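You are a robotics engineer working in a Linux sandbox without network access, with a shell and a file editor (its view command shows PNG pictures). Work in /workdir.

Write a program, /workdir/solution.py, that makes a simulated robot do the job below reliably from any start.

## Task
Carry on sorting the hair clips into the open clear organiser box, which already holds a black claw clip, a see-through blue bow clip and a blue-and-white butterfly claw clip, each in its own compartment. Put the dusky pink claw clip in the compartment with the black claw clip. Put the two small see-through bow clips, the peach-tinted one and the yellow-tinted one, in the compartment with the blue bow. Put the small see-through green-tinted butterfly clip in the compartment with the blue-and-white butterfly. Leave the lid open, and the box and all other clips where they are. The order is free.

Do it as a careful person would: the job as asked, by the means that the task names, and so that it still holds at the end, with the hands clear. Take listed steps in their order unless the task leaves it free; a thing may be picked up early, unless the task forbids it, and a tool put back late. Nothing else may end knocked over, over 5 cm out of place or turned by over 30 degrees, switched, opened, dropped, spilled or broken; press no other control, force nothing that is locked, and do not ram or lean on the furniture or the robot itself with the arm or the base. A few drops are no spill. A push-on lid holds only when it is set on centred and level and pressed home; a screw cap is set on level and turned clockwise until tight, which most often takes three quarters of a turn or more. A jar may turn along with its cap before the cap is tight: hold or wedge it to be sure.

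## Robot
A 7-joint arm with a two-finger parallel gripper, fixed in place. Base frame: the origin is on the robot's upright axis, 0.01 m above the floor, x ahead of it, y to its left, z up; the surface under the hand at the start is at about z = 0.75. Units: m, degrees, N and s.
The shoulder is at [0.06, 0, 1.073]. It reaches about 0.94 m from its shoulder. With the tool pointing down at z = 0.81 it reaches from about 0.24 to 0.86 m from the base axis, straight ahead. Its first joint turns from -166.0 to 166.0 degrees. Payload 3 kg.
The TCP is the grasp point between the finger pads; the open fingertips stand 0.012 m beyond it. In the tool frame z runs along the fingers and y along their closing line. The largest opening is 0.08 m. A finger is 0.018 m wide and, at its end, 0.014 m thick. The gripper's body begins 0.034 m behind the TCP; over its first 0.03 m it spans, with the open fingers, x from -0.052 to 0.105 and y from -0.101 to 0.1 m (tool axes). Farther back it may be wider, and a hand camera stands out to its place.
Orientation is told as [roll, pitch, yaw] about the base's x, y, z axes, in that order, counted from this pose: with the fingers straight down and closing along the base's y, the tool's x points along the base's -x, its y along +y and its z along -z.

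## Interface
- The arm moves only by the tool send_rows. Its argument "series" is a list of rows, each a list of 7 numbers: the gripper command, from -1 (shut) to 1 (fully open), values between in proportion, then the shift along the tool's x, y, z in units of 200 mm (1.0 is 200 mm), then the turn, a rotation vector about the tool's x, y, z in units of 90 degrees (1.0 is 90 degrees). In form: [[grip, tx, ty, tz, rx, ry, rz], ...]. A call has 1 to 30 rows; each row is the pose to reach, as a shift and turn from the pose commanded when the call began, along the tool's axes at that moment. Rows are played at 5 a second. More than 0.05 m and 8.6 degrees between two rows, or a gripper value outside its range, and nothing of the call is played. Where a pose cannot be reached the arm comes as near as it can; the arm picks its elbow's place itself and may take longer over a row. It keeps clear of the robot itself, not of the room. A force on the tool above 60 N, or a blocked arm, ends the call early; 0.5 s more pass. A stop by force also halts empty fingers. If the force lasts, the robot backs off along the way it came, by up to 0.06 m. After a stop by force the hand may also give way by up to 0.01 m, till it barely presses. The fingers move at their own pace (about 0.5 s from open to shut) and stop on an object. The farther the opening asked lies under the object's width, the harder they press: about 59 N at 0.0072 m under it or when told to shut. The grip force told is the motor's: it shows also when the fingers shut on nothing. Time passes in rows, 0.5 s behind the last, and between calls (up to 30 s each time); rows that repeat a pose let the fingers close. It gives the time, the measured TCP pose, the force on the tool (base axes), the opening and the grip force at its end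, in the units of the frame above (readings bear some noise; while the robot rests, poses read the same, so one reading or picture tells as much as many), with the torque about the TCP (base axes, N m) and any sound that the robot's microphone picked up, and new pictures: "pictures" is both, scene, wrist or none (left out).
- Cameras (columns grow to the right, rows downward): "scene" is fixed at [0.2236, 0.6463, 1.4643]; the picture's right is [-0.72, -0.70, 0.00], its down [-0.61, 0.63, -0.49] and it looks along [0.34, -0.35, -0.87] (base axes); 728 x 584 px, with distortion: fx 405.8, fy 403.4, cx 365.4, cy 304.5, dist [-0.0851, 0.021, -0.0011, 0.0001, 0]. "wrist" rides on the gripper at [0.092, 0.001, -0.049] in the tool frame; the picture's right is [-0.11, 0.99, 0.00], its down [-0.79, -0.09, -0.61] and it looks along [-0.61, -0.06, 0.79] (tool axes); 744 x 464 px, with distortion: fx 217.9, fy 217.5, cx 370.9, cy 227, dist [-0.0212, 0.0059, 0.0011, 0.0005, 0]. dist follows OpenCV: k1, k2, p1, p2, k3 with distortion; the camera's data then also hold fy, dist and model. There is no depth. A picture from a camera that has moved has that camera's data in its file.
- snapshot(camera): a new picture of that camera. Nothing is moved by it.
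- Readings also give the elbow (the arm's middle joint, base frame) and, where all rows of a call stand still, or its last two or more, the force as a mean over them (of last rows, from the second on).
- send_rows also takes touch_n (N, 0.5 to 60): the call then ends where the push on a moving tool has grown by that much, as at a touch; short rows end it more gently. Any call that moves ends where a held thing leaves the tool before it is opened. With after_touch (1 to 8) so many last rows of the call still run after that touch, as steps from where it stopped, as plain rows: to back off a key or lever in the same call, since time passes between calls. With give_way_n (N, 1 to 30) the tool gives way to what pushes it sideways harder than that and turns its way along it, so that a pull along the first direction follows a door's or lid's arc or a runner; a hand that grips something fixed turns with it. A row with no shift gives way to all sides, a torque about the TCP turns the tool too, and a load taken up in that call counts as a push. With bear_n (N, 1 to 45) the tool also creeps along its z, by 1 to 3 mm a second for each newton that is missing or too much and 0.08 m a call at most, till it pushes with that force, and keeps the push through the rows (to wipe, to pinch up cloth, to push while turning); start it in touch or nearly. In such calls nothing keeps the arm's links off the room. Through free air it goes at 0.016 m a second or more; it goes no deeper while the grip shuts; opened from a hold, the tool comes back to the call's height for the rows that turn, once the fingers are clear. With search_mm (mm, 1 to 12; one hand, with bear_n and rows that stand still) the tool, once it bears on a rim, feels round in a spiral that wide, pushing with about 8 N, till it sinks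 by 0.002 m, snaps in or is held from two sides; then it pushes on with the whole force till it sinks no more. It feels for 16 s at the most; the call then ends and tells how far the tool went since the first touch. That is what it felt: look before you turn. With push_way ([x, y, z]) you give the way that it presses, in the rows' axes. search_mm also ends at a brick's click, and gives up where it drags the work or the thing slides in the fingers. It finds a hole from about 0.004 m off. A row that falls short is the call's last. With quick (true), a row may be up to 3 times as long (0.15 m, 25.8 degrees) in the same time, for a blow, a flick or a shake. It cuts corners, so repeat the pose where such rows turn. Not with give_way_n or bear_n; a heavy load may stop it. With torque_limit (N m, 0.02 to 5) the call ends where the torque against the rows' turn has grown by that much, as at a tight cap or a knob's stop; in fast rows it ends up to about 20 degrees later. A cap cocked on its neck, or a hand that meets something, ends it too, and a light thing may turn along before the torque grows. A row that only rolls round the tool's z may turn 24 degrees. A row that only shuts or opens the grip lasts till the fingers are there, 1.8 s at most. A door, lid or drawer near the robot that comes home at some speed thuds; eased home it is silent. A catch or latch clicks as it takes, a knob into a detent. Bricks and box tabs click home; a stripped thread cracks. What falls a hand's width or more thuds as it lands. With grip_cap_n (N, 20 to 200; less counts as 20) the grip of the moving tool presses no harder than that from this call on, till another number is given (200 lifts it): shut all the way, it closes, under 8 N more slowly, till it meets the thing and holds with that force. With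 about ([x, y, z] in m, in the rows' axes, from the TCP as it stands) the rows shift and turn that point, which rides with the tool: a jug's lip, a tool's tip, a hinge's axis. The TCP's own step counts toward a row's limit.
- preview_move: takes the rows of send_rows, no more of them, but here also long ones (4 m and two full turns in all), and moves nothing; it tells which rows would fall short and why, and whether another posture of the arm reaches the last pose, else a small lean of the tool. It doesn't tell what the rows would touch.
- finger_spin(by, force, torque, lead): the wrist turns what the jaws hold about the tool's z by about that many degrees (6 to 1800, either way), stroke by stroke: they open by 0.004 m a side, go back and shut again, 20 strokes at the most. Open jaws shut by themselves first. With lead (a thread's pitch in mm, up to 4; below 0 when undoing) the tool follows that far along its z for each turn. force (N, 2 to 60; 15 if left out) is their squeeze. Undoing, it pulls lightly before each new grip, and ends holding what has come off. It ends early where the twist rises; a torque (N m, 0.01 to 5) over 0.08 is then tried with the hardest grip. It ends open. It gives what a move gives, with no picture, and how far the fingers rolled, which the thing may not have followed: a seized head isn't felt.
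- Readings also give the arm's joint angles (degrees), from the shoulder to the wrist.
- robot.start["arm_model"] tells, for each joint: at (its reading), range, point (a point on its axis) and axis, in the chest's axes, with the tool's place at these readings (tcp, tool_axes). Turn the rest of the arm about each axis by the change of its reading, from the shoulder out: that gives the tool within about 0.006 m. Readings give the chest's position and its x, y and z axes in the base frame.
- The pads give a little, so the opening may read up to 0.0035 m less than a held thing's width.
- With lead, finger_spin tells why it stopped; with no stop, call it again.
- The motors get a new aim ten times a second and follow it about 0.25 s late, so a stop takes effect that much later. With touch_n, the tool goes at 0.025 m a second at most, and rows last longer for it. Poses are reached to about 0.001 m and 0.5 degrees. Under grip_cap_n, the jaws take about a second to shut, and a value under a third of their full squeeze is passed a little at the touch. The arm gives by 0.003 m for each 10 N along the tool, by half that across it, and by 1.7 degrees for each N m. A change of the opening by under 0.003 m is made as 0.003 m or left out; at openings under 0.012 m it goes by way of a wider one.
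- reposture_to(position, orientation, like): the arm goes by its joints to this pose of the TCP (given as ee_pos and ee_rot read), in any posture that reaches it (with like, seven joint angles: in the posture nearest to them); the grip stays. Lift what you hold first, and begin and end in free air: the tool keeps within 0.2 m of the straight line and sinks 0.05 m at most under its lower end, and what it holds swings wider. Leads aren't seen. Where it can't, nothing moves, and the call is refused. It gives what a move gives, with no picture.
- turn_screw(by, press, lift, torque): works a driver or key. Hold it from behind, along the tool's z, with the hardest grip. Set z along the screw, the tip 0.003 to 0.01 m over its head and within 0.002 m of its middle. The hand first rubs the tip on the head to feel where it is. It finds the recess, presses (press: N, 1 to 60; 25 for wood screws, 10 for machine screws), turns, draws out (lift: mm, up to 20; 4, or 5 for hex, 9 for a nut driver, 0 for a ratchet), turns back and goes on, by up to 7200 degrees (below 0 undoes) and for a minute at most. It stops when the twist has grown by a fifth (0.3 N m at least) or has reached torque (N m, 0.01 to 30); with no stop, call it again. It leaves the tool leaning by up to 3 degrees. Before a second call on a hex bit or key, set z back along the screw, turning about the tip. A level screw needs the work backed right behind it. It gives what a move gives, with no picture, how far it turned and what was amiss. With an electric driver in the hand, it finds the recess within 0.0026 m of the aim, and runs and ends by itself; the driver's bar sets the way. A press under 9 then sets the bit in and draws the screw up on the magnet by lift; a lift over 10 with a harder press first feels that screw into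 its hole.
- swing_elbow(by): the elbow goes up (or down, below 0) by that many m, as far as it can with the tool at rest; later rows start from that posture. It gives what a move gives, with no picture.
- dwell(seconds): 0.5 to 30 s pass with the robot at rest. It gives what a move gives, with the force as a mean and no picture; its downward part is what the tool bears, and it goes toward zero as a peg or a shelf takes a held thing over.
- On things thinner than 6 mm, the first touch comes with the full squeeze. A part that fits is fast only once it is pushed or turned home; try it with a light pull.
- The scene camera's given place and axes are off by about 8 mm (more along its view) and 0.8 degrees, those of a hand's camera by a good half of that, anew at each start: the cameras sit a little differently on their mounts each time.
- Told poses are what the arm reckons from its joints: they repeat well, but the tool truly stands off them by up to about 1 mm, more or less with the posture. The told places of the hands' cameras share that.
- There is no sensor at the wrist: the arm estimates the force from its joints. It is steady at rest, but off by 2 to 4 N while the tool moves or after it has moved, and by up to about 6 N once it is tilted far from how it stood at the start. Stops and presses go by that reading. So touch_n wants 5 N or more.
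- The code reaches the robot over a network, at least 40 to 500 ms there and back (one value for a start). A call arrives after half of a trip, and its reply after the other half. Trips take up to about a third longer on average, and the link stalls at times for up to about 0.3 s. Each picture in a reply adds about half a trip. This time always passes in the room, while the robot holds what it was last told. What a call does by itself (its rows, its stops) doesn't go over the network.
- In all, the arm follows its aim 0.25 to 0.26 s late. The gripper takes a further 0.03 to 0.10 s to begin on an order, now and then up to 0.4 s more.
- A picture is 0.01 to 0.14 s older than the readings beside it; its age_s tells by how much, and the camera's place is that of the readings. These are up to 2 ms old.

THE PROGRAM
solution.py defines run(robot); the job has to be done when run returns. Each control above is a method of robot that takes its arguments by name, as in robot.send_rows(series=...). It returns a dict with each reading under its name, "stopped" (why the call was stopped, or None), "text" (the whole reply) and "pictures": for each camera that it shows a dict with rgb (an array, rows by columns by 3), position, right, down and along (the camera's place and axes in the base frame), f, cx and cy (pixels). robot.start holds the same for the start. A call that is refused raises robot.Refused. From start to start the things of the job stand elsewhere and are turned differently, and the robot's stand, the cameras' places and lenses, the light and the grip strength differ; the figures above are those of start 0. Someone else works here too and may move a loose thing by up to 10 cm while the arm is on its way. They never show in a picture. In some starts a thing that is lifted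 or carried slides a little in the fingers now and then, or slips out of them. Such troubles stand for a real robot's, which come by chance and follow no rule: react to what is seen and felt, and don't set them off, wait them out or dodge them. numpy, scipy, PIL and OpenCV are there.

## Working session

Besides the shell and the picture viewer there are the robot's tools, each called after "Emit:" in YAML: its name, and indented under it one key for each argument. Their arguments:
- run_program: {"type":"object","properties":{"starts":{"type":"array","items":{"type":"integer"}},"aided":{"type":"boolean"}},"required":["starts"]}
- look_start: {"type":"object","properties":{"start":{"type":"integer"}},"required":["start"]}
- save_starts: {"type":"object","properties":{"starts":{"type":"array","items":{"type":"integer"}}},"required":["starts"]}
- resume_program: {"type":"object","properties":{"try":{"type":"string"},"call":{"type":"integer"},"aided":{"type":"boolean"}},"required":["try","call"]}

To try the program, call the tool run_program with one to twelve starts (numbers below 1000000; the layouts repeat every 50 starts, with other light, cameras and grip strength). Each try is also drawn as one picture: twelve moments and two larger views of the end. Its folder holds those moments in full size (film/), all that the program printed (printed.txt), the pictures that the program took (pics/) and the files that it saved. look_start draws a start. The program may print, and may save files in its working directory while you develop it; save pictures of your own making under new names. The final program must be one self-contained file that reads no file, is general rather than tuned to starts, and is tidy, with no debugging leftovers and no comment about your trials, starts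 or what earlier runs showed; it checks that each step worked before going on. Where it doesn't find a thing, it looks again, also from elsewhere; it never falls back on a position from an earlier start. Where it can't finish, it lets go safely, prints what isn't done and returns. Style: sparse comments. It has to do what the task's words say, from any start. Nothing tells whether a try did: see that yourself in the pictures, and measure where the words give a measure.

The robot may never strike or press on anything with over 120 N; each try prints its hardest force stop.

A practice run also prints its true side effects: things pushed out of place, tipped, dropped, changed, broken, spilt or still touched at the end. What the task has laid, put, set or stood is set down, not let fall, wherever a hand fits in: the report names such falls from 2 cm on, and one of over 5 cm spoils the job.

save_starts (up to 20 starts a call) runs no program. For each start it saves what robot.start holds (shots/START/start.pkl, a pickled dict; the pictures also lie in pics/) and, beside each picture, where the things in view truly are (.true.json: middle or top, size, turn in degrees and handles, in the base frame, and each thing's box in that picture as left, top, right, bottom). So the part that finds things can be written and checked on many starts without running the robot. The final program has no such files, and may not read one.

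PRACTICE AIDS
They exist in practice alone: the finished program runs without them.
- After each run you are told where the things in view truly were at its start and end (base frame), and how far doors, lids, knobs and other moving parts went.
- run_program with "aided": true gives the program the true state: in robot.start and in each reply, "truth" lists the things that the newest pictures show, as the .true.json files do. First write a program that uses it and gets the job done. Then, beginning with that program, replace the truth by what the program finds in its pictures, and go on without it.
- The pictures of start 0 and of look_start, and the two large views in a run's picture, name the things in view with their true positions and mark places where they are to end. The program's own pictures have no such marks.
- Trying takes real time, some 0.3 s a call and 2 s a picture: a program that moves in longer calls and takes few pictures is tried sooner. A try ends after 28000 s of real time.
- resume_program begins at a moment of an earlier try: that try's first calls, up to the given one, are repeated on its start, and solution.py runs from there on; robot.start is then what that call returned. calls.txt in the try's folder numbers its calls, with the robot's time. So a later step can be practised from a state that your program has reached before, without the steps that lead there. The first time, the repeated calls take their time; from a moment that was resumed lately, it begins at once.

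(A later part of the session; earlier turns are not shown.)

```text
truly, parts that move: pink plush hair clip jaw turns from 0 (shut) to 24 (open) degrees: -0 at the start, -0 to -0 on the way, -0 at the end; pink claw hair clip jaw turns from 0 (shut) to 52 (open) degrees: -0 at the start, -0 to -0 on the way, -0 at the end; clear shell hair clip jaw turns from 0 (shut) to 24 (open) degrees: -0 at the start, -0 to -0 on the way, -0 at the end; yellow box handle turns from 0 (shut) to 90 (open) degrees: 0.3 at the start, 0.3 to 0.4 on the way, 0.4 at the end; black claw hair clip jaw turns from 0 (shut) to 52 (open) degrees: -0 at the start, -0 to -0 on the way, -0 at the end; black flat hair clip jaw turns from 0 (shut) to 26 (open) degrees: -0 at the start, -0 to -0 on the way, -0 at the end; frosted flat hair clip jaw turns from 0 (shut) to 26 (open) degrees: -0 at the start, -0 to -0 on the way, -0 at the end; blue butterfly claw hair clip jaw turns from 0 (shut) to 52 (open) degrees: -0 at the start, -0 to -0 on the way, -0 at the end

start 306: the program ran to its end; ended at 282 s after 151 calls; force stops 0; side effects: pink claw hair clip was let fall 5 cm into its place; picture: runs/043_start306/film.png
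truly, at the start (base frame, m): pink claw hair clip middle [0.737, 0.278, 0.769], turned -23.0 degrees; organiser box first compartment top [0.796, 0.189, 0.766], turned -91.0 degrees; peach bow hair clip middle [0.755, 0.389, 0.77], turned -45.0 degrees; organiser box third compartment top [0.794, 0.114, 0.766], turned -91.0 degrees; green butterfly hair clip middle [0.559, 0.187, 0.77], turned 64.0 degrees; organiser box fifth compartment top [0.792, 0.039, 0.766], turned -91.0 degrees; yellow bow hair clip middle [0.644, 0.181, 0.77], turned -130.0 degrees; white plush rabbit middle [0.615, -0.115, 0.78]; white plush rabbit hair clip middle [0.615, -0.116, 0.768], turned -24.0 degrees; silver bow hair clip middle [0.597, -0.01, 0.77], turned -58.0 degrees; cream spotted bow hair clip middle [0.572, 0.05, 0.772], turned -4.0 degrees
truly, at the end (base frame, m): pink claw hair clip middle [0.778, 0.189, 0.784], turned -16.0 degrees; organiser box first compartment top [0.796, 0.189, 0.766], turned -91.0 degrees; peach bow hair clip middle [0.786, 0.117, 0.773], turned -6.0 degrees; organiser box third compartment top [0.794, 0.114, 0.766], turned -91.0 degrees; green butterfly hair clip middle [0.777, 0.035, 0.78], turned -10.0 degrees; organiser box fifth compartment top [0.792, 0.039, 0.766], turned -91.0 degrees; yellow bow hair clip middle [0.788, 0.11, 0.783], turned 11.0 degrees; pink claw hair clip jaw middle [0.783, 0.202, 0.784], turned to -0.0 degrees (shut 0.0, open 52.0); black claw hair clip jaw middle [0.824, 0.189, 0.78], turned to -0.0 degrees (shut 0.0, open 52.0); black claw hair clip middle [0.822, 0.19, 0.772], turned -103.0 degrees; blue bow hair clip middle [0.812, 0.115, 0.779], turned -96.0 degrees; yellow bow hair clip jaw middle [0.788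, 0.114, 0.778], turned to -0.0 degrees (shut 0.0, open 24.0); clear organiser box middle [0.79, 0.095, 0.791], turned -91.0 degrees; yellow box handle middle [0.873, 0.093, 0.794], turned to 0.4 degrees (shut 0.0, open 90.0); organiser box lid middle [0.898, 0.093, 0.795], turned to 194.0 degrees (shut 0.0, open 194.0); blue butterfly claw hair clip jaw middle [0.807, 0.038, 0.79], turned to -0.0 degrees (shut 0.0, open 52.0)
truly, parts that move: black flat hair clip jaw turns from 0 (shut) to 26 (open) degrees: -0 at the start, -0 to -0 on the way, -0 at the end; frosted flat hair clip jaw turns from 0 (shut) to 26 (open) degrees: -0 at the start, -0 to -0 on the way, -0 at the end; pink claw hair clip jaw turns from 0 (shut) to 52 (open) degrees: -0 at the start, -0 to -0 on the way, -0 at the end; blue star hair clip jaw turns from 0 (shut) to 24 (open) degrees: -0 at the start, -0 to -0 on the way, -0 at the end; lilac flower hair clip jaw turns from 0 (shut) to 24 (open) degrees: -0 at the start, -0 to -0 on the way, -0 at the end; blue butterfly claw hair clip jaw turns from 0 (shut) to 52 (open) degrees: -0 at the start, -0 to -0 on the way, -0 at the end; yellow box handle turns from 0 (shut) to 90 (open) degrees: 0.3 at the start, 0.3 to 0.4 on the way, 0.4 at the end; organiser box lid turns from 0 (shut) to 194 (open) degrees: 194 at the start, 194 to 194 on the way, 194 at the end
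Trying again: the fingers shut on nothing

start 307: the program ran to its end; ended at 341 s after 180 calls; force stops 0; side effects: green butterfly hair clip was let fall 3 cm into its place; picture: runs/043_start307/film.png
truly, at the start (base frame, m): pink claw hair clip middle [0.622, 0.243, 0.774], turned -24.0 degrees; organiser box first compartment top [0.703, 0.153, 0.771], turned -65.0 degrees; peach bow hair clip middle [0.53, 0.243, 0.774], turned 23.0 degrees; organiser box third compartment top [0.735, 0.085, 0.771], turned -65.0 degrees; green butterfly hair clip middle [0.713, 0.458, 0.774], turned 156.0 degrees; organiser box fifth compartment top [0.766, 0.017, 0.771], turned -65.0 degrees; yellow bow hair clip middle [0.662, 0.365, 0.774], turned -15.0 degrees; cream spotted bow hair clip middle [0.52, -0.015, 0.777], turned 3.0 degrees; silver bow hair clip middle [0.509, -0.059, 0.775], turned -67.0 degrees; cream spotted bow hair clip jaw middle [0.517, -0.014, 0.77], turned to -0.0 degrees (shut 0.0, open 24.0); pink bear hair clip middle [0.545, 0.018, 0.776], turned -85.0 degrees; long pale pink hair clip middle [0.567, 0.0, 0.774], turned 4.0 degrees; blue star hair clip middle [0.582, 0.027, 0.775], turned -96.0 degrees; lilac flower hair clip middle [0.596, 0.0, 0.781], turned 15.0 degrees; black flat hair clip jaw middle [0.592, 0.051, 0.778], turned to -0.0 degrees (shut 0.0, open 26.0); black flat hair clip middle [0.597, 0.044, 0.775], turned -36.0 degrees
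truly, at the end (base frame, m): pink claw hair clip middle [0.697, 0.148, 0.782], turned 25.0 degrees; organiser box first compartment top [0.703, 0.152, 0.771], turned -65.0 degrees; peach bow hair clip middle [0.727, 0.08, 0.777], turned 18.0 degrees; organiser box third compartment top [0.735, 0.084, 0.771], turned -65.0 degrees; green butterfly hair clip middle [0.745, 0.003, 0.777], turned 30.0 degrees; organiser box fifth compartment top [0.766, 0.016, 0.771], turned -65.0 degrees; yellow bow hair clip middle [0.737, 0.071, 0.784], turned 24.0 degrees; pink claw hair clip jaw middle [0.691, 0.149, 0.794], turned to -0.0 degrees (shut 0.0, open 52.0); black claw hair clip jaw middle [0.727, 0.164, 0.785], turned to -0.0 degrees (shut 0.0, open 52.0); black claw hair clip middle [0.725, 0.163, 0.776], turned -68.0 degrees; blue bow hair clip middle [0.751, 0.094, 0.784], turned -72.0 degrees; yellow bow hair clip jaw middle [0.735, 0.076, 0.785], turned to -0.0 degrees (shut 0.0, open 24.0); clear organiser box middle [0.74, 0.066, 0.795], turned -65.0 degrees; yellow box handle middle [0.815, 0.101, 0.799], turned to 0.4 degrees (shut 0.0, open 90.0); organiser box lid middle [0.837, 0.111, 0.799], turned to 194.0 degrees (shut 0.0, open 194.0); blue butterfly claw hair clip jaw middle [0.78, 0.022, 0.794], turned to -0.0 degrees (shut 0.0, open 52.0)
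truly, parts that move: cream spotted bow hair clip jaw turns from 0 (shut) to 24 (open) degrees: -0 at the start, -0 to -0 on the way, -0 at the end; black flat hair clip jaw turns from 0 (shut) to 26 (open) degrees: -0 at the start, -0 to -0 on the way, -0 at the end; black claw hair clip jaw turns from 0 (shut) to 52 (open) degrees: -0 at the start, -0 to -0 on the way, -0 at the end; pink claw hair clip jaw turns from 0 (shut) to 52 (open) degrees: -0 at the start, -0 to -0 on the way, -0 at the end; yellow box handle turns from 0 (shut) to 90 (open) degrees: 0.3 at the start, 0.3 to 0.4 on the way, 0.4 at the end; blue butterfly claw hair clip jaw turns from 0 (shut) to 52 (open) degrees: -0 at the start, -0 to -0 on the way, -0 at the end; organiser box lid turns from 0 (shut) to 194 (open) degrees: 194 at the start, 194 to 194 on the way, 194 at the end; frosted flat hair clip jaw turns from 0 (shut) to 26 (open) degrees: -0 at the start, -0 to -0 on the way, -0 at the end
Trying again: the fingers shut on nothing

start 308: the program ran to its end; ended at 317 s after 180 calls; force stops 0; side effects: none; picture: runs/043_start308/film.png
truly, at the start (base frame, m): pink claw hair clip middle [0.683, 0.168, 0.76], turned -22.0 degrees; organiser box first compartment top [0.764, 0.059, 0.757], turned -88.0 degrees; peach bow hair clip middle [0.487, 0.12, 0.76], turned 167.0 degrees; organiser box third compartment top [0.766, -0.016, 0.757], turned -88.0 degrees; green butterfly hair clip middle [0.674, 0.295, 0.76], turned -20.0 degrees; organiser box fifth compartment top [0.768, -0.091, 0.757], turned -88.0 degrees; yellow bow hair clip middle [0.75, 0.187, 0.76], turned 58.0 degrees; cream spotted bow hair clip middle [0.527, -0.056,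 0.763], turned -9.0 degrees; pink bear hair clip middle [0.557, -0.03, 0.762], turned -91.0 degrees; silver bow hair clip middle [0.512, -0.075, 0.761], turned -5.0 degrees; blue star hair clip middle [0.59, -0.024, 0.76], turned -101.0 degrees; long pale pink hair clip middle [0.576, -0.05, 0.76], turned -1.0 degrees; black flat hair clip jaw middle [0.612, 0.006, 0.759], turned to -0.0 degrees (shut 0.0, open 26.0); lilac flower hair clip middle [0.605, -0.052, 0.767], turned 10.0 degrees; black flat hair clip middle [0.617, -0.001, 0.755], turned -55.0 degrees; clear shell hair clip middle [0.618, 0.238, 0.761], turned -47.0 degrees
truly, at the end (base frame, m): pink claw hair clip middle [0.757, 0.057, 0.763], turned -1.0 degrees; organiser box first compartment top [0.764, 0.059, 0.757], turned -89.0 degrees; peach bow hair clip middle [0.758, -0.013, 0.763], turned -165.0 degrees; organiser box third compartment top [0.766, -0.016, 0.757], turned -89.0 degrees; green butterfly hair clip middle [0.75, -0.086, 0.763], turned -3.0 degrees; organiser box fifth compartment top [0.768, -0.091, 0.757], turned -89.0 degrees; yellow bow hair clip middle [0.766, -0.017, 0.775], turned -1.0 degrees; pink claw hair clip jaw middle [0.756, 0.06, 0.777], turned to -0.0 degrees (shut 0.0, open 52.0); black claw hair clip jaw middle [0.792, 0.06, 0.771], turned to -0.0 degrees (shut 0.0, open 52.0); black claw hair clip middle [0.79, 0.06, 0.762], turned -89.0 degrees; blue bow hair clip middle [0.784, -0.014, 0.769], turned -94.0 degrees; clear organiser box middle [0.763, -0.035, 0.781], turned -89.0 degrees; yellow box handle middle [0.846, -0.033, 0.785], turned to 0.4 degrees (shut 0.0, open 90.0); organiser box lid middle [0.871, -0.032, 0.785], turned to 194.0 degrees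 (shut 0.0, open 194.0); frosted flat hair clip jaw middle [0.664, -0.007, 0.759], turned to -0.0 degrees (shut 0.0, open 26.0); blue butterfly claw hair clip jaw middle [0.783, -0.091, 0.78], turned to -0.0 degrees (shut 0.0, open 52.0)
truly, parts that move: black flat hair clip jaw turns from 0 (shut) to 26 (open) degrees: -0 at the start, -0 to -0 on the way, -0 at the end; pink claw hair clip jaw turns from 0 (shut) to 52 (open) degrees: -0 at the start, -0 to -0 on the way, -0 at the end; black claw hair clip jaw turns from 0 (shut) to 52 (open) degrees: -0 at the start, -0 to -0 on the way, -0 at the end; frosted flat hair clip jaw turns from 0 (shut) to 26 (open) degrees: -0 at the start, -0 to -0 on the way, -0 at the end; blue butterfly claw hair clip jaw turns from 0 (shut) to 52 (open) degrees: -0 at the start, -0 to -0 on the way, -0 at the end; yellow box handle turns from 0 (shut) to 90 (open) degrees: 0.3 at the start, 0.3 to 0.4 on the way, 0.4 at the end; organiser box lid turns from 0 (shut) to 194 (open) degrees: 194 at the start, 194 to 194 on the way, 194 at the end; organiser box latch turns from 0 (shut) to 100 (open) degrees: 70 at the start, 70 to 70 on the way, 70 at the end
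Trying again: the fingers shut on nothing

start 309: the program ran to its end; ended at 259 s after 154 calls; force stops 0; side effects: green butterfly hair clip was let fall 3 cm into its place; picture: runs/043_start309/film.png
truly, at the start (base frame, m): pink claw hair clip middle [0.72, 0.354, 0.764], turned -18.0 degrees; organiser box first compartment top [0.799, 0.236, 0.76], turned -80.0 degrees; peach bow hair clip middle [0.763, 0.403, 0.764], turned 31.0 degrees; organiser box third compartment top [0.813, 0.162, 0.76], turned -80.0 degrees; green butterfly hair clip middle [0.657, 0.339, 0.764], turned -126.0 degrees; organiser box fifth compartment top [0.826, 0.088, 0.76], turned -80.0 degrees; yellow bow hair clip middle [0.574, 0.171, 0.764], turned 58.0 degrees; clear shell hair clip middle [0.635, 0.398, 0.764], turned -45.0 degrees
truly, at the end (base frame, m): pink claw hair clip middle [0.79, 0.232, 0.767], turned 5.0 degrees; organiser box first compartment top [0.798, 0.235, 0.76], turned -79.0 degrees; peach bow hair clip middle [0.811, 0.158, 0.767], turned 75.0 degrees; organiser box third compartment top [0.812, 0.161, 0.76], turned -79.0 degrees; green butterfly hair clip middle [0.807, 0.083, 0.767], turned 49.0 degrees; yellow bow hair clip middle [0.783, 0.157, 0.767], turned 7.0 degrees; pink claw hair clip jaw middle [0.79, 0.234, 0.78], turned to -0.0 degrees (shut 0.0, open 52.0); black claw hair clip jaw middle [0.825, 0.24, 0.775], turned to -0.0 degrees (shut 0.0, open 52.0); black claw hair clip middle [0.823, 0.24, 0.766], turned -79.0 degrees; blue bow hair clip middle [0.83, 0.166, 0.773], turned -87.0 degrees; clear organiser box middle [0.813, 0.142, 0.785], turned -79.0 degrees; yellow box handle middle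 [0.894, 0.157, 0.789], turned to 0.4 degrees (shut 0.0, open 90.0); organiser box lid middle [0.918, 0.162, 0.789], turned to 194.0 degrees (shut 0.0, open 194.0); blue butterfly claw hair clip jaw middle [0.841, 0.09, 0.784], turned to -0.0 degrees (shut 0.0, open 52.0); black flat hair clip jaw middle [0.653, 0.172, 0.768], turned to -0.0 degrees (shut 0.0, open 26.0); blue butterfly claw hair clip middle [0.841, 0.089, 0.77], turned -99.0 degrees
truly, parts that move: black flat hair clip jaw turns from 0 (shut) to 26 (open) degrees: -0 at the start, -0 to -0 on the way, -0 at the end; frosted flat hair clip jaw turns from 0 (shut) to 26 (open) degrees: -0 at the start, -0 to -0 on the way, -0 at the end; cream spotted bow hair clip jaw turns from 0 (shut) to 24 (open) degrees: -0 at the start, -0 to -0 on the way, -0 at the end; blue star hair clip jaw turns from 0 (shut) to 24 (open) degrees: -0 at the start, -0 to -0 on the way, -0 at the end; blue butterfly claw hair clip jaw turns from 0 (shut) to 52 (open) degrees: -0 at the start, -0 to -0 on the way, -0 at the end; yellow box handle turns from 0 (shut) to 90 (open) degrees: 0.3 at the start, 0.3 to 0.4 on the way, 0.4 at the end; organiser box lid turns from 0 (shut) to 194 (open) degrees: 194 at the start, 194 to 194 on the way, 194 at the end; black claw hair clip jaw turns from 0 (shut) to 52 (open) degrees: -0 at the start, -0 to -0 on the way, -0 at the end

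start 310: the program ran to its end; ended at 265 s after 137 calls; force stops 0; side effects: green butterfly hair clip was let fall 3 cm into its place; picture: runs/043_start310/film.png
truly, at the start (base frame, m): pink claw hair clip middle [0.659, 0.388, 0.764], turned -21.0 degrees; organiser box first compartment top [0.734, 0.274, 0.761], turned -82.0 degrees; peach bow hair clip middle [0.556, 0.376, 0.765], turned 114.0 degrees; organiser box third compartment top [0.745, 0.2, 0.761], turned -82.0 degrees; green butterfly hair clip middle [0.576, 0.556, 0.765], turned 37.0 degrees; organiser box fifth compartment top [0.756, 0.126, 0.761], turned -82.0 degrees; yellow bow hair clip middle [0.487, 0.436, 0.765], turned -61.0 degrees
truly, at the end (base frame, m): pink claw hair clip middle [0.725, 0.271, 0.767], turned 5.0 degrees; organiser box first compartment top [0.734, 0.274, 0.761], turned -82.0 degrees; peach bow hair clip middle [0.727, 0.201, 0.768], turned -152.0 degrees; organiser box third compartment top [0.745, 0.2, 0.761], turned -82.0 degrees; green butterfly hair clip middle [0.731, 0.124, 0.766], turned 152.0 degrees; organiser box fifth compartment top [0.756, 0.126, 0.761], turned -82.0 degrees; yellow bow hair clip middle [0.743, 0.192, 0.771], turned 8.0 degrees; pink claw hair clip jaw middle [0.724, 0.274, 0.781], turned to -0.0 degrees (shut 0.0, open 52.0); black claw hair clip jaw middle [0.761, 0.278, 0.775], turned to -0.0 degrees (shut 0.0, open 52.0); black claw hair clip middle [0.759, 0.278, 0.767], turned -82.0 degrees; yellow bow hair clip jaw middle [0.742, 0.195, 0.776], turned to -0.0 degrees (shut 0.0, open 24.0); blue bow hair clip middle [0.772, 0.206, 0.774], turned -101.0 degrees; clear organiser box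 middle [0.744, 0.181, 0.786], turned -82.0 degrees; yellow box handle middle [0.826, 0.193, 0.789], turned to 0.3 degrees (shut 0.0, open 90.0); organiser box lid middle [0.85, 0.197, 0.79], turned to 194.0 degrees (shut 0.0, open 194.0); blue butterfly claw hair clip jaw middle [0.771, 0.128, 0.785], turned to -0.0 degrees (shut 0.0, open 52.0)
truly, parts that move: frosted flat hair clip jaw turns from 0 (shut) to 26 (open) degrees: -0 at the start, -0 to -0 on the way, -0 at the end; blue butterfly claw hair clip jaw turns from 0 (shut) to 52 (open) degrees: -0 at the start, -0 to -0 on the way, -0 at the end; black flat hair clip jaw turns from 0 (shut) to 26 (open) degrees: -0 at the start, -0 to -0 on the way, -0 at the end; pink flat hair clip jaw turns from 0 (shut) to 26 (open) degrees: -0 at the start, -0 to -0 on the way, -0 at the end; yellow box handle turns from 0 (shut) to 90 (open) degrees: 0.2 at the start, 0.2 to 0.3 on the way, 0.3 at the end; organiser box lid turns from 0 (shut) to 194 (open) degrees: 194 at the start, 194 to 194 on the way, 194 at the end; black claw hair clip jaw turns from 0 (shut) to 52 (open) degrees: -0 at the start, -0 to -0 on the way, -0 at the end; organiser box latch turns from 0 (shut) to 100 (open) degrees: 70 at the start, 70 to 70 on the way, 70 at the end

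start 311: the program ran to its end; ended at 282 s after 156 calls; force stops 0; side effects: green butterfly hair clip was let fall 3 cm into its place; picture: runs/043_start311/film.png
truly, at the start (base frame, m): pink claw hair clip middle [0.631, 0.452, 0.768], turned -12.0 degrees; organiser box first compartment top [0.761, 0.321, 0.765], turned -98.0 degrees; peach bow hair clip middle [0.575, 0.354, 0.769], turned -94.0 degrees; organiser box third compartment top [0.75, 0.246, 0.765], turned -98.0 degrees; green butterfly hair clip middle [0.629, 0.34, 0.769], turned 147.0 degrees; organiser box fifth compartment top [0.74, 0.172, 0.765], turned -98.0 degrees; yellow bow hair clip middle [0.477, 0.325, 0.769], turned 63.0 degrees; white plush rabbit middle [0.573, 0.033, 0.779]; pink plush hair clip jaw middle [0.664, 0.051, 0.796], turned to -0.0 degrees (shut 0.0, open 24.0); pink plush hair clip middle [0.668, 0.052, 0.792], turned 4.0 degrees; pink plush middle [0.671, 0.062, 0.775]; silver bow hair clip middle [0.496, 0.124, 0.769], turned -78.0 degrees; cotton bud tub lid middle [0.676, -0.302, 0.847], turned -153.0 degrees; pink flat hair clip jaw middle [0.554, 0.155, 0.774], turned to -0.0 degrees (shut 0.0, open 26.0); blue flat hair clip jaw middle [0.557, 0.148, 0.767], turned to -0.0 degrees (shut 0.0, open 26.0); blue flat hair clip middle [0.551, 0.142, 0.763], turned -136.0 degrees
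truly, at the end (base frame, m): pink claw hair clip middle [0.753, 0.32, 0.771], turned -14.0 degrees; organiser box first compartment top [0.761, 0.32, 0.765], turned -98.0 degrees; peach bow hair clip middle [0.741, 0.251, 0.772], turned -176.0 degrees; organiser box third compartment top [0.75, 0.246, 0.765], turned -98.0 degrees; green butterfly hair clip middle [0.721, 0.171, 0.772], turned -127.0 degrees; organiser box fifth compartment top [0.74, 0.172, 0.765], turned -98.0 degrees; yellow bow hair clip middle [0.739, 0.235, 0.778], turned -6.0 degrees; pink claw hair clip jaw middle [0.753, 0.322, 0.785], turned to -0.0 degrees (shut 0.0, open 52.0); black claw hair clip jaw middle [0.788, 0.316, 0.779], turned to -0.0 degrees (shut 0.0, open 52.0); black claw hair clip middle [0.786, 0.317, 0.77], turned -100.0 degrees; blue bow hair clip middle [0.769, 0.245, 0.778], turned -107.0 degrees; yellow bow hair clip jaw middle [0.74, 0.241, 0.779], turned to -0.0 degrees (shut 0.0, open 24.0); clear organiser box middle [0.745, 0.228, 0.79], turned -98.0 degrees; yellow box handle middle [0.827, 0.216, 0.793], turned to 0.4 degrees (shut 0.0, open 90.0); organiser box lid middle [0.851, 0.213, 0.794], turned to 194.0 degrees (shut 0.0, open 194.0); blue butterfly claw hair clip jaw middle [0.755, 0.169, 0.789], turned to -0.0 degrees (shut 0.0, open 52.0)
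truly, parts that move: pink plush hair clip jaw turns from 0 (shut) to 24 (open) degrees: -0 at the start, -0 to -0 on the way, -0 at the end; pink flat hair clip jaw turns from 0 (shut) to 26 (open) degrees: -0 at the start, -0 to -0 on the way, -0 at the end; blue flat hair clip jaw turns from 0 (shut) to 26 (open) degrees: -0 at the start, -0 to -0 on the way, -0 at the end; blue butterfly claw hair clip jaw turns from 0 (shut) to 52 (open) degrees: -0 at the start, -0 to -0 on the way, -0 at the end; frosted flat hair clip jaw turns from 0 (shut) to 26 (open) degrees: -0 at the start, -0 to -0 on the way, -0 at the end; yellow box handle turns from 0 (shut) to 90 (open) degrees: 0.3 at the start, 0.3 to 0.4 on the way, 0.4 at the end; organiser box lid turns from 0 (shut) to 194 (open) degrees: 194 at the start, 194 to 194 on the way, 194 at the end; black claw hair clip jaw turns from 0 (shut) to 52 (open) degrees: -0 at the start, -0 to -0 on the way, -0 at the end
```

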